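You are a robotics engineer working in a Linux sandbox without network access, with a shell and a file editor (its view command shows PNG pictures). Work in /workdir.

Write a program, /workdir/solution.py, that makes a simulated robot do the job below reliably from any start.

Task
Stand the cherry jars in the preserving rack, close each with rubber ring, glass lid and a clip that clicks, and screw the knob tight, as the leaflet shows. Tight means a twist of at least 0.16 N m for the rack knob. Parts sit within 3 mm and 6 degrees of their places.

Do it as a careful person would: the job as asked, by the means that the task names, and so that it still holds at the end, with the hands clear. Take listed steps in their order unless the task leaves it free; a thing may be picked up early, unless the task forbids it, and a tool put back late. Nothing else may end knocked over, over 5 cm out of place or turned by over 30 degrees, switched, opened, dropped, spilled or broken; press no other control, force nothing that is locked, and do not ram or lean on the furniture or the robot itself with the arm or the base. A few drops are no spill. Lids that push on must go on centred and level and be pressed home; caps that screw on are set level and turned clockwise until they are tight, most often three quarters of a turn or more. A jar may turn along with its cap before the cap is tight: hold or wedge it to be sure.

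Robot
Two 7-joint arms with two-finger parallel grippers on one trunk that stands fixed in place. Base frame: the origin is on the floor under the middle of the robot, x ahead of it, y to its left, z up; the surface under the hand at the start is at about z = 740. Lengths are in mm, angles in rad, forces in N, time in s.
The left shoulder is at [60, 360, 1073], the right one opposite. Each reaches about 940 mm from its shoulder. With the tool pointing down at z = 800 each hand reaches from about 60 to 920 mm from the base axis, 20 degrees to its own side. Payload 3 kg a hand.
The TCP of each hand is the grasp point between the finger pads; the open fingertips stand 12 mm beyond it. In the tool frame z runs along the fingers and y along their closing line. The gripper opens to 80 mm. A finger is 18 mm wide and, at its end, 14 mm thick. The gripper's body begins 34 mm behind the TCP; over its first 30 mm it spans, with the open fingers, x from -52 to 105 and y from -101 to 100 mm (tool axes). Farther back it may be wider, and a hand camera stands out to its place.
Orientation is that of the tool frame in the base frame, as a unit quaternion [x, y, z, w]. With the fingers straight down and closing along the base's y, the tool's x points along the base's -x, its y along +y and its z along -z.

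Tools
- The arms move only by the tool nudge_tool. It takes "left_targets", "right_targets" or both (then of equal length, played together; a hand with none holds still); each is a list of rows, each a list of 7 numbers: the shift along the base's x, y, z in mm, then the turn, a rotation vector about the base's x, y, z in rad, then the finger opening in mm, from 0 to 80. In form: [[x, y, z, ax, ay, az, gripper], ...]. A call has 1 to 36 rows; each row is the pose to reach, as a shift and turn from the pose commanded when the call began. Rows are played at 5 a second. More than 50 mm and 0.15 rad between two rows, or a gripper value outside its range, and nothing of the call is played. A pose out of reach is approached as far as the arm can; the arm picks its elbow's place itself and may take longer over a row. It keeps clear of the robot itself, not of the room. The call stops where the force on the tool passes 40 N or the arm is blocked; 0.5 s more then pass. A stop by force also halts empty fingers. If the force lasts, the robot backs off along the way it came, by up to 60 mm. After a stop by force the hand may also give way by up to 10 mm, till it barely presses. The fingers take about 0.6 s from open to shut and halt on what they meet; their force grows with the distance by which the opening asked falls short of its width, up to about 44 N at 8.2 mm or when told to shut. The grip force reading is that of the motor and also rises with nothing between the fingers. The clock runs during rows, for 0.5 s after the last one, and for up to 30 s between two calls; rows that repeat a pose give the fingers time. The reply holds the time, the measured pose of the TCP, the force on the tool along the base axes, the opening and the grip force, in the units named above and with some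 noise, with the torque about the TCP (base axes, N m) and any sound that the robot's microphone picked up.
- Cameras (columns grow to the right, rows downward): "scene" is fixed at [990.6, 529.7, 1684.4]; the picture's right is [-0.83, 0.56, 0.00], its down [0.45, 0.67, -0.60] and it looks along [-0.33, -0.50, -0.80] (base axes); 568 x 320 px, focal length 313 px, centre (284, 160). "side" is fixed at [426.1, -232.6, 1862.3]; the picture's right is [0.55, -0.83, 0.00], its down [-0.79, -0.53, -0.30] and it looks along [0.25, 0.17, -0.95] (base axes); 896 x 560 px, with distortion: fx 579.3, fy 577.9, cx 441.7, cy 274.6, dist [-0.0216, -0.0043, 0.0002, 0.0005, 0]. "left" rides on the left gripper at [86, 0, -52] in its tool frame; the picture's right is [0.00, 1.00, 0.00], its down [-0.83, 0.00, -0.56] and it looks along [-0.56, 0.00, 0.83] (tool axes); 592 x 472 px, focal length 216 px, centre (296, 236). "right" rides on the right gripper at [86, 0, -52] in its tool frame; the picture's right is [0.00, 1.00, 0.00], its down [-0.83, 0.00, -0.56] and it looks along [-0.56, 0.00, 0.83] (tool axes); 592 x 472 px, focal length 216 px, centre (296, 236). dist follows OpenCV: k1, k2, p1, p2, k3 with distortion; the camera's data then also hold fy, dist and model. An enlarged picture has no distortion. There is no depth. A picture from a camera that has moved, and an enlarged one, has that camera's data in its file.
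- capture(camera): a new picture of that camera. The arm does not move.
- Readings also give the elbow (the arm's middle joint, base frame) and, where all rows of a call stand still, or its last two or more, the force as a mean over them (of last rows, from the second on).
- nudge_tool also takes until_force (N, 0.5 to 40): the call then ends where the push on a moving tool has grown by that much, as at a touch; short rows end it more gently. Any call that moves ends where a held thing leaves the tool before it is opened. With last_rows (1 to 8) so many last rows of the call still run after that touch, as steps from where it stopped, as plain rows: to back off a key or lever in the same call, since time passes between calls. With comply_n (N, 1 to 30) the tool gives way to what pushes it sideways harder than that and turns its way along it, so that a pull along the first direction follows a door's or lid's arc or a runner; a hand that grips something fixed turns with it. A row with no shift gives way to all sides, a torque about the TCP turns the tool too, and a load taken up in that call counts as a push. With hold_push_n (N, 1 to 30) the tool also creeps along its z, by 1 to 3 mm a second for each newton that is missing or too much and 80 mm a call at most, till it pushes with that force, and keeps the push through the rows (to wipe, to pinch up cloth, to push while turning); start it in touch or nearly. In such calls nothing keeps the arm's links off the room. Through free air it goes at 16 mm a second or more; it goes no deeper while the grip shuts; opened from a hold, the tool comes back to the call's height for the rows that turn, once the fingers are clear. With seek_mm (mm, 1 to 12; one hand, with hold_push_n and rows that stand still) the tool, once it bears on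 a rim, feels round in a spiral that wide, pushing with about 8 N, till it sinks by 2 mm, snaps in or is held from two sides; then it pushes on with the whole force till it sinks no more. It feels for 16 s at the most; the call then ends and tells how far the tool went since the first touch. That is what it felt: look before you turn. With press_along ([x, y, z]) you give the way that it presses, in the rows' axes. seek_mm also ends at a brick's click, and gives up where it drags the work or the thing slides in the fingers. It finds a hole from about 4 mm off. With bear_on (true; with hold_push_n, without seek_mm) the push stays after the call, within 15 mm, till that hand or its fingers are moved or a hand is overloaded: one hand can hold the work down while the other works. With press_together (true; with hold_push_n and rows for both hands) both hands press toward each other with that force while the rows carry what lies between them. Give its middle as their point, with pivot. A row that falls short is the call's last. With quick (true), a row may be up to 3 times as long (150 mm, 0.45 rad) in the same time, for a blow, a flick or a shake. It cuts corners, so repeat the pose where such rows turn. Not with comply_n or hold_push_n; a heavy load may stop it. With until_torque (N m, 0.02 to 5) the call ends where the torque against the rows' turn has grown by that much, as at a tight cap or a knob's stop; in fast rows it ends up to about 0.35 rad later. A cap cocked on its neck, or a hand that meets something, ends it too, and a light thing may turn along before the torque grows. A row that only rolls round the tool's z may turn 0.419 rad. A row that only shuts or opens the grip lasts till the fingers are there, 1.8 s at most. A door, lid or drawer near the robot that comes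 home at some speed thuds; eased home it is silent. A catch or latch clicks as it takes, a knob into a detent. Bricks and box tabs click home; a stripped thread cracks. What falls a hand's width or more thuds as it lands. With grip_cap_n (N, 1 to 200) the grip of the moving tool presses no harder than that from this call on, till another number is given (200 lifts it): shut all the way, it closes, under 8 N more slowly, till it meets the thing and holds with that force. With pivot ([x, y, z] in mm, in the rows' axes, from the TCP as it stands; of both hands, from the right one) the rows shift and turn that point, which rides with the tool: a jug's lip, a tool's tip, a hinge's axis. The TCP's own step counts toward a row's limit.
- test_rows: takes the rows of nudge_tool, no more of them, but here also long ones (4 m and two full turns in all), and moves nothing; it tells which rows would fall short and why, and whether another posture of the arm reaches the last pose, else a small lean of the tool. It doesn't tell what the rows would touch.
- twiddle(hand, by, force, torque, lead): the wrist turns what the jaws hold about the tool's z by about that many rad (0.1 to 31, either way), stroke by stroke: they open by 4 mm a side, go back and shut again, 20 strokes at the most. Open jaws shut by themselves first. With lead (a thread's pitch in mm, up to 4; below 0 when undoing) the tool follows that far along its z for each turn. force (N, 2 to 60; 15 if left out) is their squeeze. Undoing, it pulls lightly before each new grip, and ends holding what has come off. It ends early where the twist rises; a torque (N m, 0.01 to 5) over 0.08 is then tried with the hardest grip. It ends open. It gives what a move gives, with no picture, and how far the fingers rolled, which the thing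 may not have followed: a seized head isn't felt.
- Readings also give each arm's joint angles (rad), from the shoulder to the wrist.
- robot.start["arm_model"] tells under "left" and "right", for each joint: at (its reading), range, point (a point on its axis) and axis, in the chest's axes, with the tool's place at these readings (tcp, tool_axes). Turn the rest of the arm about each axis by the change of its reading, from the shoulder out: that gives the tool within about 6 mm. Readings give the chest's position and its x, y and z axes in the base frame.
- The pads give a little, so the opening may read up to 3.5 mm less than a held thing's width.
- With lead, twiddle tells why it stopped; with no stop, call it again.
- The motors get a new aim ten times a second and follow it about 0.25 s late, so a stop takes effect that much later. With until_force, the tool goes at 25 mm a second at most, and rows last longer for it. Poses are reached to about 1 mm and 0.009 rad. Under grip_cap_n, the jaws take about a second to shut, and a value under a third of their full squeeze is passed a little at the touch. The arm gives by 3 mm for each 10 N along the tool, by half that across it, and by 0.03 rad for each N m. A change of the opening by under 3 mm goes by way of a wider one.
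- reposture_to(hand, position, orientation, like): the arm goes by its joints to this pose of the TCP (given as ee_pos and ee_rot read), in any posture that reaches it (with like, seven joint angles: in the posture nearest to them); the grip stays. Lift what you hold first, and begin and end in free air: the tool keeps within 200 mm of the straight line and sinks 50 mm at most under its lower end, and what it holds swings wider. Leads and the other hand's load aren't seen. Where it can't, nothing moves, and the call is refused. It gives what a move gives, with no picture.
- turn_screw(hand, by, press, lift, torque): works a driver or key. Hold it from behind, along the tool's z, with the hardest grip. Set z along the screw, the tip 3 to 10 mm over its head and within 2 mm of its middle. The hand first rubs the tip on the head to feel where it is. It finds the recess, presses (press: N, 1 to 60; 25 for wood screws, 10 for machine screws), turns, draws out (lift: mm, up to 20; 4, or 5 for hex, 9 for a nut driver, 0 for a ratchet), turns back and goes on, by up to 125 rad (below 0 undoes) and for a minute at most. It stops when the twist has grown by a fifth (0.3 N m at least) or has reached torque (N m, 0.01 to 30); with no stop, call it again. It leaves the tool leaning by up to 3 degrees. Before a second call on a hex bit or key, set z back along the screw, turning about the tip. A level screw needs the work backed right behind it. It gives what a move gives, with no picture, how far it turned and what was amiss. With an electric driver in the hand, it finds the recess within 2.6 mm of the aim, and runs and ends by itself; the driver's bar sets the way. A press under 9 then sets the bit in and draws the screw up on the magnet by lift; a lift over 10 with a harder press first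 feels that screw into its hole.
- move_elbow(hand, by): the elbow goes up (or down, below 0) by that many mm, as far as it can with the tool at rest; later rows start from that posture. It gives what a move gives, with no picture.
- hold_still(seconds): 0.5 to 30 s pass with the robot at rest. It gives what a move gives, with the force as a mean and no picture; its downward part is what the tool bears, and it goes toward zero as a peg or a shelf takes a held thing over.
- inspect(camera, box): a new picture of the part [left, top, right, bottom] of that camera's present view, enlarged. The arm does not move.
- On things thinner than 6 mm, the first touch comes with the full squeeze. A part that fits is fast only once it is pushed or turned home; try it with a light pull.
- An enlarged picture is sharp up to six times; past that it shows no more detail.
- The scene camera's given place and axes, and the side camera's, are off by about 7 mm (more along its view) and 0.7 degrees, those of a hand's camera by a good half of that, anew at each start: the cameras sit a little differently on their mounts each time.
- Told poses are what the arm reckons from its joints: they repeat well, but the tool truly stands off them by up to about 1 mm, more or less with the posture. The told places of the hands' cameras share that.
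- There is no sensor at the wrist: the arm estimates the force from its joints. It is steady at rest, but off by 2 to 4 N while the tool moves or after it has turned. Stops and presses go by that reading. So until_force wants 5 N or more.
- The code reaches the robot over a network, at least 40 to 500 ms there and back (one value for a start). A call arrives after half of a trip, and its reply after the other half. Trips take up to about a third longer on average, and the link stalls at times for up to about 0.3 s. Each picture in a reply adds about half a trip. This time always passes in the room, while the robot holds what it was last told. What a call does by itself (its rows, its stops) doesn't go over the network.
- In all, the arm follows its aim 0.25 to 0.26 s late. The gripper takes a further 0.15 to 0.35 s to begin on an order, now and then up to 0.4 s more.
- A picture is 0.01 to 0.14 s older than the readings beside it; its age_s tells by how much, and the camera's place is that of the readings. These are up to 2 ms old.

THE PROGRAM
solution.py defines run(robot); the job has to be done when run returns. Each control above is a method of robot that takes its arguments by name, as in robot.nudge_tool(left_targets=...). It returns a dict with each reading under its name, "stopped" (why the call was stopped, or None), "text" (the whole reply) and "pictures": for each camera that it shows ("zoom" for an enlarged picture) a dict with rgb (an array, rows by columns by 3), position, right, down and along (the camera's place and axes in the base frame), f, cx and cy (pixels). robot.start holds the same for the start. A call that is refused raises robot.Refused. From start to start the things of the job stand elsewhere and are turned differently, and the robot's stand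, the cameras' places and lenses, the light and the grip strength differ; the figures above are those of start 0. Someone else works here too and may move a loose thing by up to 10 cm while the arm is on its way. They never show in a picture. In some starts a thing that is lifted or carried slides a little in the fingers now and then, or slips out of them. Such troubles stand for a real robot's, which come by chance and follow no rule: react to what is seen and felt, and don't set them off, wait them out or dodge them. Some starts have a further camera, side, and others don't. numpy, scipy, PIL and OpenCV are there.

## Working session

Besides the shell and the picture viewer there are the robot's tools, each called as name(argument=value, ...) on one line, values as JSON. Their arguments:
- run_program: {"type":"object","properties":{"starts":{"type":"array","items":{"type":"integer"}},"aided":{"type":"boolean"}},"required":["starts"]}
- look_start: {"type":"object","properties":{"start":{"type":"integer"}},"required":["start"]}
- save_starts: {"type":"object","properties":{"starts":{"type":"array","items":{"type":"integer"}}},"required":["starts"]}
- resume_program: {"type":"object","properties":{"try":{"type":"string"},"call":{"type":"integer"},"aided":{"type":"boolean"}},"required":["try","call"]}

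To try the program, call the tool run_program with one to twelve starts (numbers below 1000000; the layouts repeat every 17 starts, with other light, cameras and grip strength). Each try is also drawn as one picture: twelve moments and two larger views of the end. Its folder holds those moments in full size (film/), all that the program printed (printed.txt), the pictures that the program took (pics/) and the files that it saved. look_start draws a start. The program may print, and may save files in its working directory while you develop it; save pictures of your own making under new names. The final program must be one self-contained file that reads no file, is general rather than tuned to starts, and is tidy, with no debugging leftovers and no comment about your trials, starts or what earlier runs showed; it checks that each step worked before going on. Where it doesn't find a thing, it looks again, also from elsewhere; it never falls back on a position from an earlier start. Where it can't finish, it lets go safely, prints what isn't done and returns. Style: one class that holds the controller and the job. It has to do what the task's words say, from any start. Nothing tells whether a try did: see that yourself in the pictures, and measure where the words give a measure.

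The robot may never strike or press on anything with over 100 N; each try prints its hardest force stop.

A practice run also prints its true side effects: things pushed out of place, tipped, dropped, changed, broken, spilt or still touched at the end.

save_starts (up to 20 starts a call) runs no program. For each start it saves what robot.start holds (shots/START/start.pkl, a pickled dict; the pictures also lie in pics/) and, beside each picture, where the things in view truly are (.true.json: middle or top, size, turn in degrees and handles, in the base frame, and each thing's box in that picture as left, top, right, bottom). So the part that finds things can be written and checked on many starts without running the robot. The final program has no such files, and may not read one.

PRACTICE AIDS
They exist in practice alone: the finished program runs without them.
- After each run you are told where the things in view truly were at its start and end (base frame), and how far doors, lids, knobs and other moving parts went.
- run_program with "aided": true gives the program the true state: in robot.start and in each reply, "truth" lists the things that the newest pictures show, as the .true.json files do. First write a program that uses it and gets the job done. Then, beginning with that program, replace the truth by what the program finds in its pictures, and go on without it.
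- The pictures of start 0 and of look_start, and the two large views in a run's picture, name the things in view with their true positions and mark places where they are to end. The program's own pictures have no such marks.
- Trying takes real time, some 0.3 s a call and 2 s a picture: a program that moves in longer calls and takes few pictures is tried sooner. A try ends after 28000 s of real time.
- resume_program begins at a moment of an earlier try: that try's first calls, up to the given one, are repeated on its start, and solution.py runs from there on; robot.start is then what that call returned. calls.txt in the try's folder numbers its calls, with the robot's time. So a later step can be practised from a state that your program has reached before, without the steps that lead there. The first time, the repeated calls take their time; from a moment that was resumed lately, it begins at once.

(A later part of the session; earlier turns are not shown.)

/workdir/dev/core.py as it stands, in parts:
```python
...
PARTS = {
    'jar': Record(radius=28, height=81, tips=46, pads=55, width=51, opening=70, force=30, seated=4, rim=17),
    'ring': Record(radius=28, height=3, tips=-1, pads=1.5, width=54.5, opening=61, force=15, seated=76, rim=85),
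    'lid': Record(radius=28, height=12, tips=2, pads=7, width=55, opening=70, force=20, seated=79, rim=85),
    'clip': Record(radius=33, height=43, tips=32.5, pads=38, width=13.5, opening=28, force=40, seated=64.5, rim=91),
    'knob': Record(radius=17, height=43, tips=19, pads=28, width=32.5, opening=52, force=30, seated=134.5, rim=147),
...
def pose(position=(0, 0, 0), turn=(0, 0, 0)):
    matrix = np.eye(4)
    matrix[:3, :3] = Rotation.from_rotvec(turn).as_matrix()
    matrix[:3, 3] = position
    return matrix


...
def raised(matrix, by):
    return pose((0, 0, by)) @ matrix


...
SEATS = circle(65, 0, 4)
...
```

```bash
cd /workdir; sed -n 330,680p dev/core.py
```

```text
def edge_pixels(view, edges, place, pivot):
    """Where the edge points show, their normals there, and how a change of the pose shifts them."""
    pixels = project(view, edges[:, :3], place)
    along = project(view, edges[:, :3] + 0.1 * edges[:, 3:], place) - pixels
    normals = along[:, ::-1] * [-1, 1] / np.maximum(norm(along, axis=1, keepdims=True), 1e-9)
    slopes = [project(view, edges[:, :3], changed(place, step, pivot)) - pixels for step in np.eye(6) / 1000]
    return pixels, normals, 1000 * np.stack(slopes, -1)


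def scan(views, outlines, place, pivot, reach):
    """The change of the pose within reach that lays the most edge points on edges, and the grid's steps."""
    outlines = [edges[::len(edges) // 300 + 1] for edges in outlines]
    sights = [edge_pixels(view, edges, place, pivot) for view, edges in zip(views, outlines)]
    speed = np.max([np.median(norm(slopes, axis=1), axis=0) for _, _, slopes in sights], 0)
    grain = 2.0
    while np.prod(2 * np.round(reach * speed / grain) + 1) > 12000:
        grain *= 1.2
    counts = np.round(reach * speed / grain).astype(int)
    steps = reach / np.maximum(counts, 1)
    grid = np.stack(np.meshgrid(*[np.arange(-n, n + 1) for n in counts]), -1).reshape(-1, 6) * steps
    turns, score = Rotation.from_rotvec(grid[:, 3:]).as_matrix(), np.zeros(len(grid))
    for view, edges, (_, normals, _) in zip(views, outlines, sights):
        smooth = cv2.GaussianBlur(view.contrast, (0, 0), 1.3)
        gx, gy = (cv2.Sobel(smooth, -1, dx, 1 - dx, scale=1 / 8) for dx in (1, 0))
        sector = np.round(np.arctan2(normals[:, 1], normals[:, 0]) * 12 / np.pi).astype(int) % 12
        for k in np.unique(sector):
            c, s = math.cos(k * np.pi / 12), math.sin(k * np.pi / 12)
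            strength = np.maximum(norm(c * gx + s * gy, axis=2) - 1.5 * norm(c * gy - s * gx, axis=2), 0)
            strength = cv2.dilate(strength / (strength + FAINT) * view.clear, np.ones((2 * int(grain / 2) + 1,) * 2))
            points = (edges[sector == k, :3] - pivot) @ turns.transpose(0, 2, 1) + pivot + grid[:, None, :3]
            score += sample(cv2.GaussianBlur(strength, (0, 0), grain / 3), project(view, points, place)).sum(1)
    return grid[score.argmax()], grain, steps


def nearest_edges(view, pixels, normals, width):
    """For each point, how far along its normal the likeliest edge lies, and how much that edge counts."""
    offsets = np.arange(-12, 12.1, 0.5)
    across = pixels[:, None] + offsets[:, None] * normals[:, None]
    profile = np.mean([sample(view.contrast, across + k * normals[:, None, ::-1] * [-1, 1]) for k in range(-2, 3)], 0)
    slope = 2 * norm(gaussian_filter1d(profile, 2.0, axis=1, order=1), axis=2)
    before, here, after = slope[:, :-2], slope[:, 1:-1], slope[:, 2:]
    merit = (here > before) * (here >= after) * here / (here + FAINT) / (1 + (offsets[1:-1] / width) ** 2)
    best = np.arange(len(merit)), merit.argmax(1)
    bend = np.maximum(2 * here[best] - before[best] - after[best], 1e-6)
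    gap = offsets[1:-1][best[1]] + 0.25 * np.clip((after[best] - before[best]) / bend, -1, 1)
    return gap, merit[best] / (1 + (gap / width) ** 2)


def fit(views, outline, place, spread, pivot=(0, 0, 0)):
    """How well (0 to 1) and at which pose near place an outline matches the pictures.

    spread is how far the pose may be off along and about its own axes, turning about pivot.
    """
    spread, pivot = np.array(spread, float), np.array(pivot, float)
    outlines = lambda at: [outline(moved(inv(at), view.camera[:3, 3]), view) for view in views]
    change, reach = np.zeros(6), spread
    for _ in range(3):
        at = changed(place, change, pivot)
        step, grain, reach = scan(views, outlines(at), at, pivot, reach)
        change, reach = change + step, np.minimum(1.5 * reach, spread)
        if grain < 3:
            break
    prior = 20 / np.maximum(spread, 1e-6) ** 2
    for width in (6, 4, 3, 2, 2, 2, 2, 2):
        at = changed(place, change, pivot)
        matrix, pull, weights = np.diag(prior), -prior * change, []
        for view, edges in zip(views, outlines(at)):
            pixels, normals, slopes = edge_pixels(view, edges, at, pivot)
            seen = sample(view.clear, pixels[None])[0] > 0.99
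            gap, weight = nearest_edges(view, pixels, normals, width)
            rows = np.einsum('ni,nij->nj', normals, slopes)
            matrix += rows.T @ (rows * (weight * seen)[:, None])
            pull += rows.T @ (weight * seen * gap)
            weights.extend(weight[seen])
        change = change + np.linalg.solve(matrix, pull)
    return float(sum(weights) / max(len(weights), 40)), changed(place, change, pivot)


def colour_share(view, kind, place):
    """How much of a part's own colour shows where it is thought to be."""
    colour, inside, _, _ = PATTERNS[kind]
    pixels = project(view, np.vstack(inside), place)[None]
    seen = sample(view.clear, pixels)
    return float((sample(view.colours[colour], pixels) * seen).sum() / max(seen.sum(), 1))


def toward_tab(view, place):
    """A ring's pose, turned so that its x points to the tab."""
    spots = circle(32, 3, 72)
    red = sample(view.colours['rubber'], project(view, spots, place)[None])[0]
    x, y, _ = spots[gaussian_filter1d(red, 1.5, mode='wrap').argmax()]
    return place @ upright(0, 0, 0, math.atan2(y, x))


def camera_pose(picture):
    axes = np.array([picture['right'], picture['down'], picture['along']]).T
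    return pose(picture['position'], Rotation.from_matrix(axes).as_rotvec())


# ---------------------------------------------------------------------------------------- the job

class Canner:
    """Moves the two hands, finds the parts with the hand cameras and does the leaflet's steps.

    A step that goes wrong raises RuntimeError; the hand then frees itself, the table is looked over again
    and the step is repeated.
    """

    def __init__(self, robot):
        self.robot, self.reading = robot, robot.start
        self.aim = {hand: self.tool(hand) for hand in SIDES}
        self.opening = {hand: 80.0 for hand in SIDES}
        self.told_mount = {hand: inv(self.tool(hand)) @ camera_pose(robot.start['pictures'][hand]) for hand in SIDES}
        self.mount = dict(self.told_mount)
        self.wood = {hand: np.array([0.2, -0.3], np.float32) for hand in SIDES}
        self.hand = None              # the hand at work; the other one is parked
        self.load = None              # what that hand holds: its kind and its pose in the tool's frame
        self.table = self.leaflet = self.rack = None
        self.board = []               # places along the rails of the rings' board
        self.loose = {kind: [] for kind in STEPS}
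        self.layers = [0, 0, 0, 0]    # how many of the steps are done at each seat
        self.tight = False

    # ------------------------------------------------------------------ moving

    def tool(self, hand=None):
        hand = hand or self.hand
        return pose(self.reading[hand + '_ee_pos'], Rotation.from_quat(self.reading[hand + '_ee_rot']).as_rotvec())

    def width(self):
        return self.reading[self.hand + '_grip_width']

    def nudge(self, rows, **options):
        self.reading = self.robot.nudge_tool(**{self.hand + '_targets': [[float(v) for v in row] for row in rows]}, **options)

    def move(self, target, step=45.0, guard=None):
        """Goes straight to a pose, or as far as a touch of guard newtons. Tells whether it got there."""
        start = self.aim[self.hand]
        turn = abs(yaw_of(target) - yaw_of(start)) + math.acos(min(1.0, target[:3, 2] @ start[:3, 2]))
        count = math.ceil(max(norm(target[:3, 3] - start[:3, 3]) / step, turn / 0.13, 1))
        if count > 20:
            return self.move(between(start, target, 0.5), step, guard) and self.move(target, step, guard)
        way = [between(start, target, (i + 1) / count) for i in range(count)] + [target]
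        self.nudge([[*(at[:3, 3] - start[:3, 3]), *turn_of(at @ inv(start)), self.opening[self.hand]] for at in way],
                   **({'until_force': guard} if guard else {}))
        reached = self.tool()
        # Small misses are mostly play in the joints, so only half of one is carried into the next move.
        exact = not self.reading['stopped'] and norm(reached[:3, 3] - target[:3, 3]) < 4 and norm(turn_of(inv(target) @ reached)) < 0.03
        self.aim[self.hand] = between(target, reached, 0.5) if exact else reached
        return not self.reading['stopped']

    def go(self, target, step=45.0, guard=None):
        if not self.move(target, step, guard):
            raise RuntimeError('the hand was stopped: ' + self.reading['stopped'])

    def grip(self, opening, force=None):
        self.opening[self.hand] = opening
        self.nudge([[0, 0, 0, 0, 0, 0, opening]] * 2, **({'grip_cap_n': force} if force else {}))

    def bulk(self):
        """Points on the hand and its load, in the tool's frame."""
        held = [moved(self.load.place, hull_of(self.load.kind))] if self.load else []
        return np.vstack([HAND_BODY, finger_points(80), *held])

    def above(self, tool):
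        """The pose over this one at which the hand and its load pass over the parts."""
        return raised(tool, max(0.0, CLEAR - moved(tool, self.bulk())[:, 2].min()))

    def rise(self):
        if self.above(self.tool())[2, 3] > self.tool()[2, 3] + 3:
            self.go(self.above(self.aim[self.hand]), 30)

    def travel(self, target):
        """Goes up and across to above a pose, round the front of the leaflet if that is in the way."""
        self.rise()
        start, end, bulk = self.aim[self.hand], self.above(target), self.bulk()
        for back in (0, 60, 120, 180, 240):
            turns = [pose((-np.clip(at[0, 3] - 450, 0, back), 0, 0)) @ at for at in (start, end)]
            way = [between(*turns, share) for share in np.linspace(0, 1, 25)]
            if self.leaflet is None or min(self.leaflet_gap(moved(at, bulk)) for at in way) > 20:
                break
        for at in (turns if back else []) + [end]:
            self.go(at, 35 if self.load else 45)

    def park(self):
        self.travel(hand_pose(450, 560 * SIDES[self.hand], 1150))

    def use(self, hand):
        if hand != self.hand:
            self.park()
            self.hand = hand

    # ------------------------------------------------------------------ looking

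    def look(self, points=None):
        """A picture from the working hand's camera, enlarged around some points if they are given."""
        if points is None:
            picture = self.robot.capture(camera=self.hand)['pictures'][self.hand]
        else:
            whole = self.robot.start['pictures'][self.hand]
            size = np.array(whole['rgb'].shape[1::-1])
            lens = Record(camera=self.tool() @ self.mount[self.hand], f=whole['f'], centre=np.array([whole['cx'], whole['cy']]))
            pixels = np.clip(project(lens, points), 0, size)
            half = size / 2 * np.clip(((np.ptp(pixels, axis=0) + 8) / size).max(), 0.17, 0.98)
            middle = np.clip((pixels.min(0) + pixels.max(0)) / 2, half, size - half)
            picture = self.robot.inspect(camera=self.hand, box=[int(v) for v in (*(middle - half), *(middle + half))])['pictures']['zoom']
        tool = camera_pose(picture) @ inv(self.told_mount[self.hand])
        view = Record(rgb=picture['rgb'], f=picture['f'], centre=np.array([picture['cx'], picture['cy']]) - 0.5, tool=tool,
                      camera=tool @ self.mount[self.hand], opening=self.width(), clear=np.zeros(picture['rgb'].shape[:2], np.float32))
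        view.clear[4:-4, 4:-4] = 1
        develop(view, self.wood[self.hand])
        return view

    def look_at(self, kind, place, margin):
        view = self.look(np.vstack([moved(place, hull_of(kind)) + shift for shift in circle(margin, 0, 4)]))
        hide_gripper(view)
        return view

    def calibrate(self):
        """Finds where the camera truly sits on the hand from how it shows the fingers."""
        for x, y in STATIONS:
            self.travel(hand_pose(x, y * SIDES[self.hand], 1150, 0, 0.2))
            views = []
            for opening in (14, 70):
                self.grip(opening)
                views.append(self.look(moved(self.tool(), box((-15, 15), (-opening / 2 - 28, opening / 2 + 28), (-12, 22)))))
                views[-1].camera, views[-1].opening = self.mount[self.hand], opening
            _, fingers = fit(views, finger_outline, np.eye(4), (15, 15, 15, 0, 0, 0))
            match, fingers = fit(views, finger_outline, fingers, (1, 1, 1, 0.008, 0.008, 0.008))
            if match > 0.45:
                self.mount[self.hand] = inv(fingers) @ self.mount[self.hand]
                return
        raise RuntimeError(f'the {self.hand} camera does not show the fingers')

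    def overview(self, hand, shift):
        """Pictures of the table from high above, developed with the table's colour as they show it."""
        self.use(hand)
        views, spots, shades = [], patch((480, 900), (-450, 450), TABLE, 8), []
        for x, y in STATIONS:
            self.travel(hand_pose(x + shift[0], y * SIDES[hand] + shift[1], 1150, 0, 0.2))
            views.append(self.look())
            hide_gripper(views[-1])
            pixels = project(views[-1], spots)[None]
            shades.append(chroma(sample(views[-1].rgb, pixels))[sample(views[-1].clear, pixels) > 0.99])
        self.wood[hand] = np.median(np.vstack(shades), 0)
        for view in views:
            develop(view, self.wood[hand])
        return views

    def survey(self, attempt=0):
        """Finds the table, the leaflet, the rack and the loose parts. Each attempt looks from other places."""
        shift = (0, 0) if attempt == 0 else 45 * np.array([math.cos(2.4 * attempt), math.sin(2.4 * attempt)])
        hands = sorted(SIDES, key=lambda hand: hand != self.hand)
        views = [view for hand in hands for view in self.overview(hand, shift)]

        def best(kind, low, high):
            found = search(views, kind, low, high, 1)
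            if not found:
                raise RuntimeError(f'the {kind} is not in sight')
            return found[0][1]

        self.leaflet = best('leaflet', (600, -450), (1150, 450))
        for view in views:
            hide(view, LEAFLET, self.leaflet)
        self.table = best('table', (550, -250), (950, 250))
        low, high = self.table[:2, 3] - TABLE_HALF + 15, self.table[:2, 3] + TABLE_HALF - 15
        self.find_rack(views, best('rack', low, high))
        for view in views:
            hide(view, np.vstack([circle(102, 0), circle(102 if any(self.layers) else 50, 110 if any(self.layers) else 17)]), self.rack)
            hide(view, np.vstack([circle(9, 0), circle(9, 150)]), self.rack)
        taken = [(self.rack, 100)]
        for kind in ('lid', 'ring', 'jar', 'clip', 'knob'):
            found = [item for foot in ((RAILS, 0) if kind == 'ring' else (0,)) for item in search(views, kind, low, high, 12, foot)]
            self.loose[kind] = []
            for _, place in sorted(found, key=lambda item: -item[0]):
                if len(self.loose[kind]) < len(self.open_seats(kind)) and all(apart(place, other) > room for other, room in taken):
                    self.loose[kind].append(place)
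                    taken.append((place, PARTS[kind].radius + 12))
        on_rails = [place for place in self.loose['ring'] if place[2, 3] > TABLE]
        if len(on_rails) >= max(2, len(self.board)):
            along = np.linalg.svd([place[:2, 3] - on_rails[0][:2, 3] for place in on_rails])[2][0]
            self.board = [upright(*place[:3, 3], math.atan2(-along[0], along[1])) for place in on_rails]

    def find_rack(self, views, near):
        views = sorted(views, key=lambda view: apart(view.camera, near))[:2]
        yaw = 0.0 if self.rack is None else yaw_of(self.rack)
        self.rack = max((fit(views, rack_outline, upright(*near[:3, 3], yaw + turn), (8, 8, 0, 0, 0, 0.14))
                         for turn in np.radians(range(-37, 45, 15))), key=lambda item: item[0])[1]

    # ------------------------------------------------------------------ planning

    def open_seats(self, kind):
        if kind == 'knob':
            return [] if self.tight else [0]
        return [seat for seat, layers in enumerate(self.layers) if layers <= STEPS.index(kind)]

    def seat_pose(self, kind, seat, rack=None):
        rack = self.rack if rack is None else rack
        return rack @ pose((0, 0, PARTS[kind].seated) + (0 if kind == 'knob' else SEATS[seat]))

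    def pillars(self, without=None):
        """All that stands on the table as upright cylinders (x, y, radius, top), but for what stands at one place."""
        things = [(self.rack, 100, 17), (self.rack, 8, 147)] + [(place, 48, 0) for place in self.board]
        things += [(self.rack @ pose(seat), 30, (0, 85, 85, 91, 108)[layers]) for seat, layers in zip(SEATS, self.layers)]
        for kind, places in self.loose.items():
            spots, radius = ([-23, 0, 23], 12) if kind == 'clip' else ([0], PARTS[kind].radius)
            things += [(place @ pose((x, 0, 0)), radius, PARTS[kind].height) for place in places for x in spots
                       if without is None or apart(place, without) > 20]
        return np.array([(*place[:2, 3], radius, place[2, 3] + height) for place, radius, height in things
                         if without is None or apart(place, without) > 5])

    def leaflet_gap(self, points):
        x, y, z = moved(inv(self.leaflet), points).T
        return np.max([LEAFLET_SLOPE * z - x, np.abs(y) - LEAFLET[:, 1].max(), z - LEAFLET[:, 2].max()], 0).min()

    def gap(self, points, pillars):
        beside = norm(points[:, None, :2] - pillars[:, :2], axis=2) - pillars[:, 2]
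        return min(np.maximum(beside, points[:, 2:] - pillars[:, 3]).min(), self.leaflet_gap(points))

    def effort(self, hand, tool, opening, pillars):
        """How awkward a pose is for a hand, or infinity if it is out of reach or too near something."""
        arm = tool[:3, 3] - (60, 360 * SIDES[hand], 1073)
        flange = arm - 207 * tool[:3, 2]
        along = flange @ tool[:3, 2]
        stretch = math.hypot(along, math.sqrt(flange @ flange - along ** 2) - 88)
        twist = abs(yaw_of(tool) - math.atan2(arm[1], arm[0]))
        if stretch > 706 or norm(flange[:2]) < 280 or twist > 1.8:
            return math.inf
        body = moved(tool, HAND_BODY)
        gap = min(self.gap(np.vstack([body, moved(tool, finger_points(opening))]), pillars), body[:, 2].min() - TABLE - 8)
        if gap < 3:
            return math.inf
        return 10 * twist ** 2 + 100 * tilt_of(tool) + 0.15 * max(0, 22 - gap) ** 2 + 0.4 * max(0, stretch - 670)

    def hold_pose(self, kind, place, yaw, pitch=0.0):
        """The tool's pose when it grips an upright part."""
        part = PARTS[kind]
        tips = part.tips if kind != 'ring' or place[2, 3] > TABLE + 5 else 0.3
        height = tips + 12 * math.cos(pitch) + 7 * abs(math.sin(pitch))
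        tool = hand_pose(*place[:2, 3], place[2, 3] + part.pads, yaw, pitch)
        return tool @ pose((0, 0, (part.pads - height) / math.cos(pitch)))

    def grasps(self, hand, kind, place, any_way=False):
        """The ways (effort, tool pose) to grip a part: those from which it can be fitted, or any way at all."""
        yaw, pillars = yaw_of(place), self.pillars(place)
        if kind == 'clip':
            yaws = yaw + np.radians([90, 270] + [0, 180] * any_way)
        elif kind == 'knob':
            yaws = yaw + np.radians(range(0, 360, 45))
        elif kind == 'ring' and place[2, 3] > TABLE + 5 and self.board:
```

```bash
cd /workdir; sed -n 680,1000p dev/core.py; cat dev/hooks.py; cat dev/t7.py
```

```text
        elif kind == 'ring' and place[2, 3] > TABLE + 5 and self.board:
            yaws, pillars = yaw_of(self.board[0]) + np.radians([0, 180]), pillars[pillars[:, 3] > TABLE + RAILS + 4]
        elif kind == 'ring':
            yaws = yaw + np.radians([-20, 0, 20, 160, 180, 200])
        else:
            yaws = np.radians(range(0, 360, 10))
        pitches = (0, -0.12, -0.24, -0.34, -0.44, 0.2, 0.4) if any_way else (0,)
        tools = [self.hold_pose(kind, place, yaw, pitch) for yaw in yaws for pitch in pitches]
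        return self.ranked(hand, tools, PARTS[kind].opening, pillars)

    def fittings(self, hand, kind, seat, rack=None):
        """The ways (effort, tool pose) to hold a part at its seat. Clips all lie the same way, across the rings' tabs."""
        place = self.seat_pose(kind, seat, rack)
        turns = (0, 180) if kind in ('ring', 'clip') else range(0, 360, 90)
        tools = [self.hold_pose(kind, place, yaw_of(place) + math.radians(turn)) for turn in turns]
        return self.ranked(hand, tools, PARTS[kind].width + 8, self.pillars(place if rack is None else self.rack))

    def ranked(self, hand, tools, opening, pillars):
        ways = [(self.effort(hand, tool, opening, pillars), tool) for tool in tools]
        return sorted((way for way in ways if way[0] < math.inf), key=lambda way: way[0])

    def plan(self, kind):
        """The best (hand, part, grasp, seat) by which one hand can take a part to its seat, or None."""
        seats = {hand: {seat: ways[0][0] for seat in self.open_seats(kind) if (ways := self.fittings(hand, kind, seat))} for hand in SIDES}
        parts = {hand: {i: ways[0] for i, place in enumerate(self.loose[kind]) if (ways := self.grasps(hand, kind, place))} for hand in SIDES}
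        choices = []
        for hand, other in itertools.permutations(SIDES):
            for (seat, seat_effort), (i, (effort, grasp)) in itertools.product(seats[hand].items(), parts[hand].items()):
                # What only this hand can do comes first, and far seats before the near ones that would hide them.
                cost = effort + 0.3 * seat_effort + 60 * (seat in seats[other]) + 30 * (i in parts[other]) + 15 * (hand != self.hand)
                choices.append((cost - 0.3 * self.seat_pose(kind, seat)[0, 3], hand, self.loose[kind][i], grasp, seat))
        return min(choices, key=lambda choice: choice[0])[1:] if choices else None

    def free_spots(self, kind, origin):
        """Free places on the table for a part, the nearest first."""
        spots = moved(self.table, patch(*zip(-TABLE_HALF + 110, TABLE_HALF - 110), 0, 15))
        pillars, rim = self.pillars(origin), circle(PARTS[kind].radius, 0, 24)
        room = 12 if kind == 'rack' else 35
        for spot in sorted(spots, key=lambda spot: norm(spot[:2] - origin[:2, 3])):
            if self.gap(np.vstack([rim + spot, spot]) - (0, 0, 100), pillars) > room and self.leaflet_gap(rim + spot) > room:
                yield spot

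    def settings(self, hand, kind, held, spot, origin):
        """The ways (effort, tool pose) to stand a part that is held like this on a spot."""
        turns = [yaw_of(origin)] if kind == 'rack' else np.radians(range(0, 360, 20))
        tools = [upright(*spot, turn) @ inv(held) for turn in turns]
        return self.ranked(hand, tools, PARTS[kind].opening, self.pillars(origin))

    def plan_fetch(self, kind, places, suits):
        """The best (hand, part, grasp, tool pose at the end) to bring a part to a spot that suits."""
        ways = [(effort, hand, place, grasp) for hand in SIDES for place in places
                for effort, grasp in self.grasps(hand, kind, place, any_way=True)[:2]]
        for _, hand, place, grasp in sorted(ways, key=lambda way: way[0]):
            held = inv(grasp) @ place
            for spot in self.free_spots(kind, place):
                for effort, tool in self.settings(hand, kind, held, spot, place)[:3]:
                    if effort < 25 + 100 * tilt_of(grasp) and suits(tool @ held):
                        return hand, place, grasp, tool
        raise RuntimeError(f'no {kind} is where a hand can take it' if places else f'no loose {kind} is in sight')

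    # ------------------------------------------------------------------ handling

    def pick(self, hand, kind, place, grasp):
        """Looks at a part from just above it, grips it and checks the grip."""
        part = PARTS[kind]
        over = part.height - part.tips + 14
        self.use(hand)
        self.opening[hand] = part.opening
        self.travel(grasp)
        self.go(raised(grasp, over), guard=10)
        view = self.look_at(kind, place, 16)
        match, found = fit([view], OUTLINES[kind], place, (12, 12, 1, 0, 0, {'clip': 0.25, 'knob': 0.4, 'rack': 0.05}.get(kind, 0)))
        if match < 0.3 or colour_share(view, kind, found) < 0.25:
            raise RuntimeError(f'the {kind} is not where it was seen')
        found[2, 3] = place[2, 3]
        place[:] = toward_tab(view, found) if kind == 'ring' else found
        ways = self.grasps(hand, kind, place, any_way=True)
        likeness = lambda tool: norm(turn_of(inv(grasp) @ tool)) + 3 * abs(tilt_of(tool) - tilt_of(grasp))
        if not ways:
            raise RuntimeError(f'there is no room to grip the {kind}')
        grasp = min((tool for _, tool in ways), key=likeness)
        self.go(raised(grasp, over))
        self.go(raised(grasp, over - 11))
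        self.go(grasp, 5, guard=9)
        self.grip(0, part.force)
        if abs(self.width() - part.width) > 3:
            raise RuntimeError(f'the fingers did not close on the {kind}')
        # The fingers have centred the part between them; from here on its x lies along their closing line.
        held = inv(self.tool()) @ upright(*place[:3, 3], yaw_of(self.tool()) + np.pi / 2)
        held[1, 3] = 0
        self.load = Record(kind=kind, place=held)
        if kind != 'rack':
            self.loose[kind] = [other for other in self.loose[kind] if other is not place]

    def check_load(self):
        if self.width() < PARTS[self.load.kind].width - 5:
            kind, self.load = self.load.kind, None
            raise RuntimeError(f'the {kind} has left the fingers')

    def measure_load(self):
        """Finds how the part sits in the fingers now."""
        self.check_load()
        kind = self.load.kind
        view = self.look_at(kind, self.tool() @ self.load.place, 8)
        place, pivot = view.tool @ self.load.place, (0, 0, PARTS[kind].pads)
        kept = fit([view], OUTLINES[kind], place, (0.5, 1.2, 0.5, 0.01, 0.005, 0.02), pivot)
        slid = fit([view], OUTLINES[kind], place, (0.5, 8, 8, 0.3, 0.005, 0.02), pivot)
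        if kind in ('ring', 'lid', 'clip'):
            self.load.place = inv(view.tool) @ (slid if slid[0] > kept[0] + 0.08 else kept)[1]

    def holding(self, place, yaw):
        """The tool's pose that has its load level at a place, the closing line turned to yaw."""
        return upright(*place[:3, 3], yaw + np.pi / 2) @ inv(self.load.place)

    def release(self):
        kind, self.load = self.load.kind, None
        self.grip(min(self.width() + 10, PARTS[kind].opening) if kind != 'clip' else PARTS[kind].opening)

    def set_down(self, tool):
        """Stands the load on the table and returns its pose there."""
        kind, spot, yaw = self.load.kind, tool @ self.load.place, yaw_of(tool)
        spot[2, 3] = TABLE
        if kind == 'rack':
            self.go(raised(self.tool(), 10), 4)
            self.go(raised(self.holding(spot, yaw), 10), 12, guard=15)
        else:
            self.travel(tool)
            self.measure_load()
            self.go(raised(self.holding(spot, yaw), 15), guard=10)
        self.check_load()
        self.move(raised(self.holding(spot, yaw), -3), 2, guard=16 if kind == 'rack' else 6)
        place = self.tool() @ self.load.place
        self.release()
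        self.rise()
        return upright(*place[:2, 3], TABLE, yaw_of(place))

    def fetch(self, kind, places, suits):
        """Brings a part to a spot that suits, and returns its pose there."""
        hand, place, grasp, tool = self.plan_fetch(kind, places, suits)
        self.pick(hand, kind, place, grasp)
        turn = yaw_of(place) - yaw_of(self.tool() @ self.load.place)
        return self.set_down(tool) @ upright(0, 0, 0, turn)

    def find_seat(self, kind, seat):
        """Measures the seat under the load, by the rack or by what is already there."""
        below = STEPS[STEPS.index(kind) - 1] if kind in ('ring', 'lid', 'clip') else 'rack'
        place = self.rack if below == 'rack' else self.seat_pose(below, seat)
        if kind == 'knob':
            view = self.look(moved(place, box((-25, 25), (-25, 25), (125, 150))))
            hide_gripper(view)
        else:
            view = self.look_at(below, place, 14) if kind != 'jar' else self.look(moved(self.seat_pose(kind, seat), circle(85, 0)))
            hide_gripper(view)
        hide(view, hull_of(kind) * [1.05, 1.05, 1], view.tool @ self.load.place)
        match, found = fit([view], OUTLINES['stud' if kind == 'knob' else below], place, (9, 9, 1, 0, 0, 0.05 * (kind == 'jar')))
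        if match < 0.3:
            raise RuntimeError(f'the seat for the {kind} is not where it was seen')
        self.rack = found @ inv(place) @ self.rack
        self.rack[2, 3] = TABLE

    def put_on(self, kind, seat):
        """Lowers the load onto its seat, once the camera has shown where both are, and checks how deep it went."""
        part = PARTS[kind]
        ways = self.fittings(self.hand, kind, seat)
        if not ways:
            raise RuntimeError(f'the seat for the {kind} is out of reach')
        yaw = yaw_of(ways[0][1])
        at = lambda height: raised(self.holding(self.seat_pose(kind, seat), yaw), height - part.seated)
        self.travel(at(part.rim + 40))
        self.check_load()
        for _ in range(3):
            self.go(at(part.rim + (25 if kind == 'knob' else 50)), guard=10)
            self.measure_load()
            self.find_seat(kind, seat)
            self.go(at(part.rim + 14), guard=10)
            self.go(at(part.rim + 5), guard=10)
            self.check_load()
            self.move(at(part.seated - 3), 2.5, guard=20 if kind == 'clip' else 7)
            height = (self.tool() @ self.load.place)[2, 3] - TABLE
            if kind == 'knob' and height < part.rim + 0.5:
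                return
            if kind != 'knob' and height < (part.seated + part.rim) / 2 and (kind != 'clip' or 'heard' in self.reading['text']):
                return
            self.go(raised(self.tool(), 15))
        raise RuntimeError(f'the {kind} does not go onto its seat')

    def screw_tight(self):
        for _ in range(7):
            self.reading = self.robot.twiddle(hand=self.hand, by=31, force=15, torque=0.3, lead=1.25)
            self.load, self.aim[self.hand], self.opening[self.hand] = None, self.tool(), max(self.width(), 48)
            if 'torque asked' in (self.reading['stopped'] or ''):
                return
        raise RuntimeError('the knob does not get tight')

    def check_seated(self, kind, seat):
        part, place = PARTS[kind], upright(*self.seat_pose(kind, seat)[:3, 3], yaw_of(self.tool()) + np.pi / 2)
        self.go(raised(self.aim[self.hand], part.height - part.tips + 18), 20)
        view = self.look_at(kind, place, 10)
        match, found = fit([view], OUTLINES[kind], place, (4, 4, 3, 0, 0, {'clip': 0.1, 'knob': 0.4}.get(kind, 0)))
        if match < 0.25:
            raise RuntimeError(f'the {kind} does not sit in its place')

    # ------------------------------------------------------------------ the steps

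    def in_reach(self, rack):
        """Whether some hand can work at each seat of a rack that stands there."""
        return all(any(ways and ways[0][0] < 45 for ways in (self.fittings(hand, kind, seat, rack) for hand in SIDES))
                   for kind in ('jar', 'clip', 'knob') for seat in self.open_seats(kind))

    def advance(self, kind):
        """Fits one more part of a kind, or brings the rack or a part to where that can be done."""
        if not any(self.layers) and not self.in_reach(self.rack):
            self.rack = self.fetch('rack', [self.rack], self.in_reach)
            return
        choice = self.plan(kind)
        if choice is None:
            hands = [hand for hand in SIDES if any(self.fittings(hand, kind, seat) for seat in self.open_seats(kind))]
            suits = lambda place: any(effort < 20 for hand in hands for effort, _ in self.grasps(hand, kind, place))
            place = self.fetch(kind, self.loose[kind], suits)
            self.loose[kind].append(place)
            return
        hand, place, grasp, seat = choice
        self.pick(hand, kind, place, grasp)
        self.put_on(kind, seat)
        if kind == 'knob':
            self.screw_tight()
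        else:
            self.release()
        self.check_seated(kind, seat)
        if kind == 'knob':
            self.tight = True
        else:
            self.layers[seat] += 1

    def free_hand(self):
        """Stands what the hand holds on the table, or else opens it, and lifts it clear."""
        if self.load and self.load.kind != 'rack':
            kind, origin = self.load.kind, self.tool() @ self.load.place
            self.rise()
            for spot in self.free_spots(kind, pose((0, 0, 0)) @ origin @ pose((6, 21, 0))):
                ways = self.settings(self.hand, kind, self.load.place, spot, upright(*spot))
                if ways and ways[0][0] < 25 + 100 * tilt_of(self.tool()):
                    self.set_down(ways[0][1])
                    return
        self.load = None
        if self.opening[self.hand] == 0:
            self.grip(min(80, max(self.width() + 8, 30)))
        self.rise()

    def run(self):
        for self.hand in SIDES:
            self.go(raised(self.tool(), 1150 - self.tool()[2, 3]))
            self.park()
        setbacks, surveyed, trouble = 0, False, None
        for hand in SIDES:
            self.use(hand)
            self.calibrate()
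        while setbacks <= 8 and not self.tight:
            try:
                if not surveyed:
                    self.free_hand()
                    self.survey(setbacks)
                    surveyed = True
                self.advance(STEPS[min(self.layers)])
            except RuntimeError as error:
                setbacks, surveyed, trouble = setbacks + 1, False, error
                self.note(error)
        self.free_hand()
        self.go(raised(self.aim[self.hand], 40))
        self.park()
        if not self.tight:
            print('Not done:', ', '.join(f'{len(self.open_seats(kind))} x {kind}' for kind in STEPS if self.open_seats(kind)), f'({trouble})')

    def note(self, error):
        pass


def run(robot):
    Canner(robot).run()


# ======================================================================= development hooks
import pickle, time, traceback
np.set_printoptions(suppress=True, precision=2, linewidth=250)
_LOG = open('log.txt', 'w'); _REC = []; _S = Record(n=0, pic=0, job=None, truth=None, last={})
def _p(*a): print(*a, file=_LOG, flush=True)
def _f(m): return f"{m[:3, 3].round(1)} y{math.degrees(yaw_of(m)):.1f} t{math.degrees(tilt_of(m)):.1f}"
class _Robot:
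    def __init__(s, r): s.r = r; s.start = r.start; s.Refused = r.Refused
    def __getattr__(s, name):
        def call(**kw):
            r = getattr(s.r, name)(**kw); _S.n += 1
            if r.get('truth'): _S.truth = r['truth']
            if name in ('capture', 'inspect'): _S.pic = _S.n
            else:
                h = _S.job.hand
                extra = [l for l in r['text'].split('\n') if not l.startswith(('left_', 'right_', 'chest', 't:', 'truth', 'stopped')) and l]
                _p('   ', _S.n, name[:5], r['t'], h[0], r[h + '_ee_pos'], 'F', r[h + '_contact_force'], 'w', r[h + '_grip_width'], r[h + '_gripper_force'], r['stopped'] or '', *[e[:150] for e in extra])
            return r
        return call
_fit0, _look0, _share0 = fit, Canner.look, colour_share
def _look(self, points=None):
    v = _look0(self, points); v.n = _S.pic; v.hand = self.hand; v.truth = _S.truth; _S.truth = None
    _REC.append(dict(what='look', n=v.n, hand=self.hand, f=v.f, centre=v.centre, tool=v.tool, camera=v.camera, opening=v.opening, wood=self.wood[self.hand], truth=v.truth, stack=list(_STACK),
                     load=self.load and (self.load.kind, self.load.place.copy()), layers=list(self.layers), png=cv2.imencode('.jpg', v.rgb, [1, 97, cv2.IMWRITE_JPEG_SAMPLING_FACTOR, cv2.IMWRITE_JPEG_SAMPLING_FACTOR_444])[1].tobytes()))
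    return v
Canner.look = _look
def fit(views, outline, place, spread, *a, **k):
    q, P = _fit0(views, outline, place, spread, *a, **k); d = inv(place) @ P
    _REC.append(dict(what='fit', n=[v.n for v in views], outline=outline.__name__, place=place.copy(), spread=spread, args=a, q=q, found=P.copy(), stack=list(_STACK), clear=[np.packbits(v.clear > .5) for v in views] and None))
    _p('  fit', _STACK[-1], outline.__name__, [v.n for v in views], f'q{q:.2f}', _f(P), 'd', d[:3, 3], np.degrees(turn_of(d)))
    return q, P
def colour_share(view, kind, place):
    c = _share0(view, kind, place); _p('  colour', kind, round(c, 2)); return c
_STACK = []
def _wrap(name):
    f = getattr(Canner, name)
    def g(self, *a, **k):
        _STACK.append(name); _p(name, *[_f(x) if isinstance(x, np.ndarray) and x.shape == (4, 4) else x for x in a if isinstance(x, (str, int, np.ndarray))])
        try: r = f(self, *a, **k)
        finally: _STACK.pop()
        if name == 'survey':
            _p('  table', _f(self.table), 'leaflet', _f(self.leaflet), 'rack', _f(self.rack))
            for kind, l in self.loose.items(): _p('  ', kind, *map(_f, l))
        if name == 'pick' and EXTRA:
            _STACK.append('gripped'); self.look_at(self.load.kind, self.tool() @ self.load.place, 8); _STACK.pop()
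        return r
    setattr(Canner, name, g)
EXTRA = True
for _n in ('calibrate', 'survey', 'pick', 'measure_load', 'set_down', 'fetch', 'find_seat', 'put_on', 'screw_tight', 'check_seated', 'free_hand'): _wrap(_n)
Canner.note = lambda self, e: _p('SETBACK', _S.n, e)
def run(robot):
    t = time.time(); _S.job = Canner(_Robot(robot))
    try: _S.job.run()
    except BaseException: _p('CRASH', traceback.format_exc()); print('CRASH'); raise
    finally:
        _p('END', _S.job.layers, _S.job.tight, 'calls', _S.n, 'sim', _S.job.reading['t'], 'real', round(time.time() - t)); pickle.dump(_REC, open('rec.pkl', 'wb'))
# offline check of survey + planner on the saved survey pictures
import pickle, json, sys, time, numpy as np
from core import *
import core
np.set_printoptions(suppress=True, precision=1, linewidth=220)
mounts=pickle.load(open('mounts.pkl','rb'))
from tv import MOUNT
f=lambda m: f"({m[0,3]:.0f},{m[1,3]:.0f},{m[2,3]:.0f} y{np.degrees(yaw_of(m)):.0f} t{np.degrees(tilt_of(m)):.0f})"
for s in map(int,sys.argv[1:]):
    pics=[p for p in pickle.load(open(f'/workdir/runs/009_start{s}/pics.pkl','rb')) if p['tag']=='wide']
    start=pickle.load(open(f'/workdir/shots/{s}/start.pkl','rb'))
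    it=iter(pics)
    R=Record(start=start,capture=lambda camera: {'pictures':{camera:next(it)}})
    J=Canner(R); J.told_mount={h:MOUNT for h in SIDES}; J.mount={h:mounts[s,h] for h in SIDES}; J.hand='left'
    J.travel=lambda t: None
    t=time.time(); J.survey()
    T=json.load(open(f'/workdir/runs/009_start{s}/truth.json'))[0]
    print(s,'table',J.table[:2,3]-TABLE_HALF,'rack',f(J.rack),T['centre'],(T['yaw']+45)%90-45,{k:len(v) for k,v in J.loose.items()},'knob',f(J.loose['knob'][0]),'rings',[p[2,3] for p in J.loose['ring']],round(time.time()-t,1))
    log=[]
    def pick(hand,kind,place,grasp):
        J.hand=hand; J.reading=dict(J.reading); J.tool=lambda h=None: grasp
        J.load=Record(kind=kind,place=inv(grasp)@upright(*place[:3,3],yaw_of(grasp)+np.pi/2))
        if kind!='rack': J.loose[kind]=[o for o in J.loose[kind] if o is not place]
        log.append(f'{hand[0]}:{kind}'); J.g=grasp
    def set_down(tool):
        P=tool@J.load.place; log[-1]+=f'[{f(J.g)}->{f(tool)}]'; J.load=None; return upright(*P[:2,3],TABLE,yaw_of(P))
    J.pick=pick; J.set_down=set_down; J.put_on=lambda k,seat: log.append(str(seat)); J.release=J.screw_tight=lambda: setattr(J,'load',None); J.check_seated=lambda k,s: None
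    t=time.time()
    try:
        for _ in range(40):
            if J.tight: break
            J.advance(STEPS[min(J.layers)])
    except RuntimeError as e: log.append('FAIL '+str(e))
    print('   ',' '.join(log),round(time.time()-t,1))
```

```bash
cd /workdir/dev; python3 - <<'E'
s=open('core.py').read()
s=s.replace("return rack @ pose((0, 0, PARTS[kind].seated) + (0 if kind == 'knob' else SEATS[seat]))","return raised(rack if kind == 'knob' else rack @ pose(SEATS[seat]), PARTS[kind].seated)")
open('core.py','w').write(s)
E
time python3 t7.py 1 2 3 5 6 8 9 10 13 14 15 16
```

```text
1 table [ 473. -695.] rack (806,-68,740 y23 t0) [804.0, -71.0, 813.0] 23.0 {'jar': 4, 'ring': 4, 'lid': 4, 'clip': 4, 'knob': 1} knob (806,-404,740 y-0 t0) rings [np.float64(756.0), np.float64(756.0), np.float64(756.0), np.float64(756.0)] 6.3
    r:rack[(805,-68,865 y20 t7)->(598,-30,865 y20 t7)] l:jar 3 l:jar 0 l:jar 2 l:jar[(900,298,800 y-0 t19)->(836,301,800 y-20 t19)] l:jar 1 r:ring 3 r:ring 0 r:ring 2 FAIL no ring is where a hand can take it 0.4
2 table [ 323. -749.] rack (449,-79,740 y-13 t0) [449.0, -79.0, 813.0] -13.0 {'jar': 4, 'ring': 4, 'lid': 4, 'clip': 4, 'knob': 1} knob (977,-341,740 y-0 t0) rings [np.float64(756.0), np.float64(756.0), np.float64(756.0), np.float64(756.0)] 6.0
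    r:jar 0 l:jar 3 l:jar 1 l:jar 2 r:ring 0 r:ring 3 r:ring 1 r:ring 2 r:lid 0 r:lid 3 r:lid 1 r:lid 2 l:clip 0 l:clip 3 l:clip 1 r:clip[(627,-11,786 y-0 t23)->(630,-6,786 y60 t23)] r:clip 2 FAIL no knob is where a hand can take it 0.3
3 table [ 323. -647.] rack (579,2,740 y-4 t0) [581.0, 3.0, 813.0] -3.0 {'jar': 4, 'ring': 4, 'lid': 4, 'clip': 4, 'knob': 1} knob (518,-146,740 y-0 t0) rings [np.float64(756.0), np.float64(756.0), np.float64(756.0), np.float64(756.0)] 6.2
    l:jar 0 l:jar 3 l:jar 1 l:jar 2 r:ring 0 r:ring 3 r:ring 1 r:ring 2 r:lid 0 r:lid 3 r:lid 1 r:lid 2 l:clip 0 l:clip 3 l:clip 1 l:clip 2 l:knob 0 0.3
5 table [ 275. -647.] rack (521,3,740 y8 t0) [523.0, 4.0, 813.0] 7.0 {'jar': 4, 'ring': 4, 'lid': 4, 'clip': 4, 'knob': 1} knob (416,-506,740 y-0 t0) rings [np.float64(756.0), np.float64(756.0), np.float64(756.0), np.float64(756.0)] 6.3
    r:jar 3 l:jar 0 l:jar 2 l:jar 1 r:ring 3 r:ring 0 r:ring 2 r:ring 1 r:lid 3 r:lid 0 r:lid 2 r:lid 1 l:clip 3 l:clip 0 l:clip 2 l:clip 1 r:knob 0 0.3
6 table [ 377. -743.] rack (694,-104,740 y-0 t0) [695.0, -104.0, 813.0] 0.0 {'jar': 4, 'ring': 4, 'lid': 4, 'clip': 4, 'knob': 1} knob (659,-296,740 y-0 t0) rings [np.float64(756.0), np.float64(756.0), np.float64(756.0), np.float64(756.0)] 6.4
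    r:jar 3 r:jar 0 l:jar 1 l:jar 2 r:ring 3 r:ring 0 r:ring 2 r:ring 1 r:lid 3 r:lid 0 r:lid 2 r:lid 1 r:clip 3 r:clip 0 l:clip 1 l:clip 2 r:knob 0 0.3
8 table [ 323. -791.] rack (553,-171,740 y1 t0) [554.0, -172.0, 813.0] 2.0 {'jar': 4, 'ring': 4, 'lid': 4, 'clip': 4, 'knob': 1} knob (545,-560,740 y-0 t0) rings [np.float64(756.0), np.float64(756.0), np.float64(756.0), np.float64(756.0)] 6.2
    r:jar 3 r:jar 0 l:jar 2 l:jar 1 r:ring 3 r:ring 0 r:ring 2 r:ring 1 r:lid 3 r:lid 0 r:lid 2 r:lid 1 r:clip 3 r:clip 0 l:clip 2 l:clip 1 r:knob 0 0.3
9 table [ 425. -743.] rack (681,-89,740 y-1 t0) [681.0, -92.0, 813.0] -1.0 {'jar': 4, 'ring': 4, 'lid': 4, 'clip': 4, 'knob': 1} knob (848,-254,740 y-0 t0) rings [np.float64(756.0), np.float64(756.0), np.float64(756.0), np.float64(756.0)] 6.4
    r:jar 3 l:jar 0 l:jar 1 l:jar[(870,137,800 y-20 t19)->(818,178,800 y-20 t19)] l:jar 2 r:ring 3 r:ring 0 r:ring 2 r:ring 1 r:lid 3 r:lid 0 r:lid 2 r:lid[(831,-173,756 y-60 t19)->(758,-246,756 y60 t19)] r:lid 1 r:clip 3 l:clip 0 l:clip 1 l:clip 2 r:knob[(848,-254,772 y-0 t7)->(820,-243,772 y-20 t7)] r:knob 0 0.7
10 table [ 377. -791.] rack (619,-149,740 y-0 t0) [618.0, -150.0, 813.0] 0.0 {'jar': 4, 'ring': 4, 'lid': 4, 'clip': 4, 'knob': 1} knob (605,-398,740 y-0 t0) rings [np.float64(756.0), np.float64(756.0), np.float64(756.0), np.float64(756.0)] 6.7
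    r:jar 3 r:jar 0 r:jar 2 r:jar 1 r:ring 3 r:ring 0 r:ring 2 r:ring 1 r:lid 3 r:lid 0 r:lid 2 r:lid 1 r:clip 3 l:clip 0 l:clip 1 l:clip[(605,13,784 y-80 t0)->(592,24,784 y-60 t0)] l:clip 2 r:knob 0 0.3
13 table [ 425. -647.] rack (672,-15,740 y-2 t0) [673.0, -14.0, 813.0] -2.0 {'jar': 4, 'ring': 4, 'lid': 4, 'clip': 4, 'knob': 1} knob (812,-77,740 y-0 t0) rings [np.float64(756.0), np.float64(756.0), np.float64(756.0), np.float64(756.0)] 6.9
    l:jar 0 l:jar 3 l:jar 1 l:jar 2 r:ring 3 r:ring 0 r:ring 1 r:ring 2 r:lid 3 r:lid 0 r:lid 1 r:lid 2 l:clip 0 l:clip 3 l:clip 1 l:clip[(500,37,784 y-10 t0)->(535,108,784 y-0 t0)] l:clip 2 FAIL no knob is where a hand can take it 0.3
14 table [ 275. -653.] rack (535,21,740 y14 t0) [534.0, 23.0, 813.0] 15.0 {'jar': 4, 'ring': 4, 'lid': 4, 'clip': 4, 'knob': 1} knob (488,-260,740 y-0 t0) rings [np.float64(756.0), np.float64(756.0), np.float64(756.0), np.float64(756.0)] 6.8
    l:jar 3 l:jar 0 l:jar 2 l:jar 1 r:ring 3 r:ring 0 r:ring 2 r:ring 1 r:lid 3 r:lid 0 r:lid 2 r:lid 1 l:clip 3 l:clip 0 l:clip 2 l:clip 1 l:knob 0 0.3
15 table [ 275. -599.] rack (493,68,740 y8 t0) [495.0, 69.0, 813.0] 8.0 {'jar': 4, 'ring': 4, 'lid': 4, 'clip': 4, 'knob': 1} knob (662,-350,740 y-0 t0) rings [np.float64(756.0), np.float64(756.0), np.float64(756.0), np.float64(756.0)] 7.0
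    l:jar 3 l:jar 0 l:jar 2 l:jar 1 l:ring 3 l:ring 0 l:ring 2 r:ring 1 r:lid 3 r:lid 0 r:lid 2 r:lid 1 l:clip 3 l:clip 0 l:clip 2 l:clip 1 r:knob 0 0.3
16 table [ 251. -701.] rack (671,-52,740 y-0 t0) [668.0, -50.0, 813.0] 0.0 {'jar': 4, 'ring': 4, 'lid': 4, 'clip': 4, 'knob': 1} knob (776,-440,740 y-0 t0) rings [np.float64(756.0), np.float64(756.0), np.float64(756.0), np.float64(756.0)] 6.9
    r:jar 3 l:jar 0 l:jar 1 l:jar[(831,32,800 y-20 t19)->(705,115,800 y-60 t19)] l:jar 2 r:ring 3 r:ring 0 r:ring 2 r:ring 1 r:lid 3 r:lid 0 r:lid 2 r:lid[(823,-155,755 y10 t7)->(810,-156,755 y10 t7)] r:lid 1 r:clip 3 l:clip 0 l:clip 1 l:clip[(873,173,786 y-30 t19)->(808,175,786 y-10 t19)] l:clip 2 r:knob 0 0.4
real	1m22.534s
user	1m23.749s
sys	0m1.777s
```

```bash
cd /workdir; cat dev/core.py dev/hooks.py > solution.py; python3 -c "import solution"; rm -f log.txt
```

```text
(no output)
```

run_program(starts=[3], aided=true)

```text
start 3: the program ran to its end; ended at 922 s after 392 calls; force stops 0; side effects: none; picture: runs/010_start3/film.png
truly, at the start (base frame, mm): preserving rack middle [581.0, 3.0, 813.0], turned -93.0 degrees; small cherry jar middle [527.0, 185.0, 780.0], turned 39.0 degrees; rubber jar ring middle [424.0, -135.0, 757.0], turned -10.0 degrees; glass jar lid middle [574.0, -285.0, 746.0], turned 85.0 degrees; small cherry jar middle [679.0, 221.0, 780.0], turned -164.0 degrees; rubber jar ring middle [423.0, -209.0, 757.0], turned 10.0 degrees; glass jar lid middle [754.0, -146.0, 746.0], turned -10.0 degrees; small cherry jar middle [741.0, 26.0, 780.0], turned 60.0 degrees; rubber jar ring middle [423.0, -284.0, 757.0], turned 5.0 degrees; glass jar lid middle [519.0, -444.0, 746.0], turned -27.0 degrees; small cherry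 jar middle [411.0, 501.0, 780.0], turned 56.0 degrees; rubber jar ring middle [422.0, -360.0, 757.0], turned -15.0 degrees; glass jar lid middle [716.0, -260.0, 746.0], turned -38.0 degrees; spring clip middle [386.0, 20.0, 761.0], turned -92.0 degrees; spring clip middle [447.0, 185.0, 761.0], turned -101.0 degrees; spring clip middle [702.0, 383.0, 761.0], turned -18.0 degrees
truly, at the end (base frame, mm): preserving rack middle [581.0, 3.0, 813.0], turned -94.0 degrees; small cherry jar middle [539.0, 52.0, 784.0], turned 54.0 degrees; rubber jar ring middle [535.0, -40.0, 817.0], turned -14.0 degrees; glass jar lid middle [538.0, 52.0, 825.0], turned 71.0 degrees; small cherry jar middle [623.0, -46.0, 784.0], turned 111.0 degrees; rubber jar ring middle [544.0, 53.0, 817.0], turned 7.0 degrees; glass jar lid middle [530.0, -39.0, 825.0], turned -33.0 degrees; small cherry jar middle [531.0, -39.0, 784.0], turned 73.0 degrees; rubber jar ring middle [628.0, -47.0, 817.0], turned 1.0 degrees; glass jar lid middle [629.0, 46.0, 825.0], turned -20.0 degrees; small cherry jar middle [630.0, 46.0, 784.0], turned 31.0 degrees; rubber jar ring middle [635.0, 45.0, 817.0], turned -18.0 degrees; glass jar lid middle [622.0, -47.0, 825.0], turned -51.0 degrees; spring clip middle [531.0, -39.0, 826.0], turned -94.0 degrees; spring clip middle [539.0, 52.0, 826.0], turned -94.0 degrees; spring clip middle [623.0, -46.0, 826.0], turned -94.0 degrees
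```

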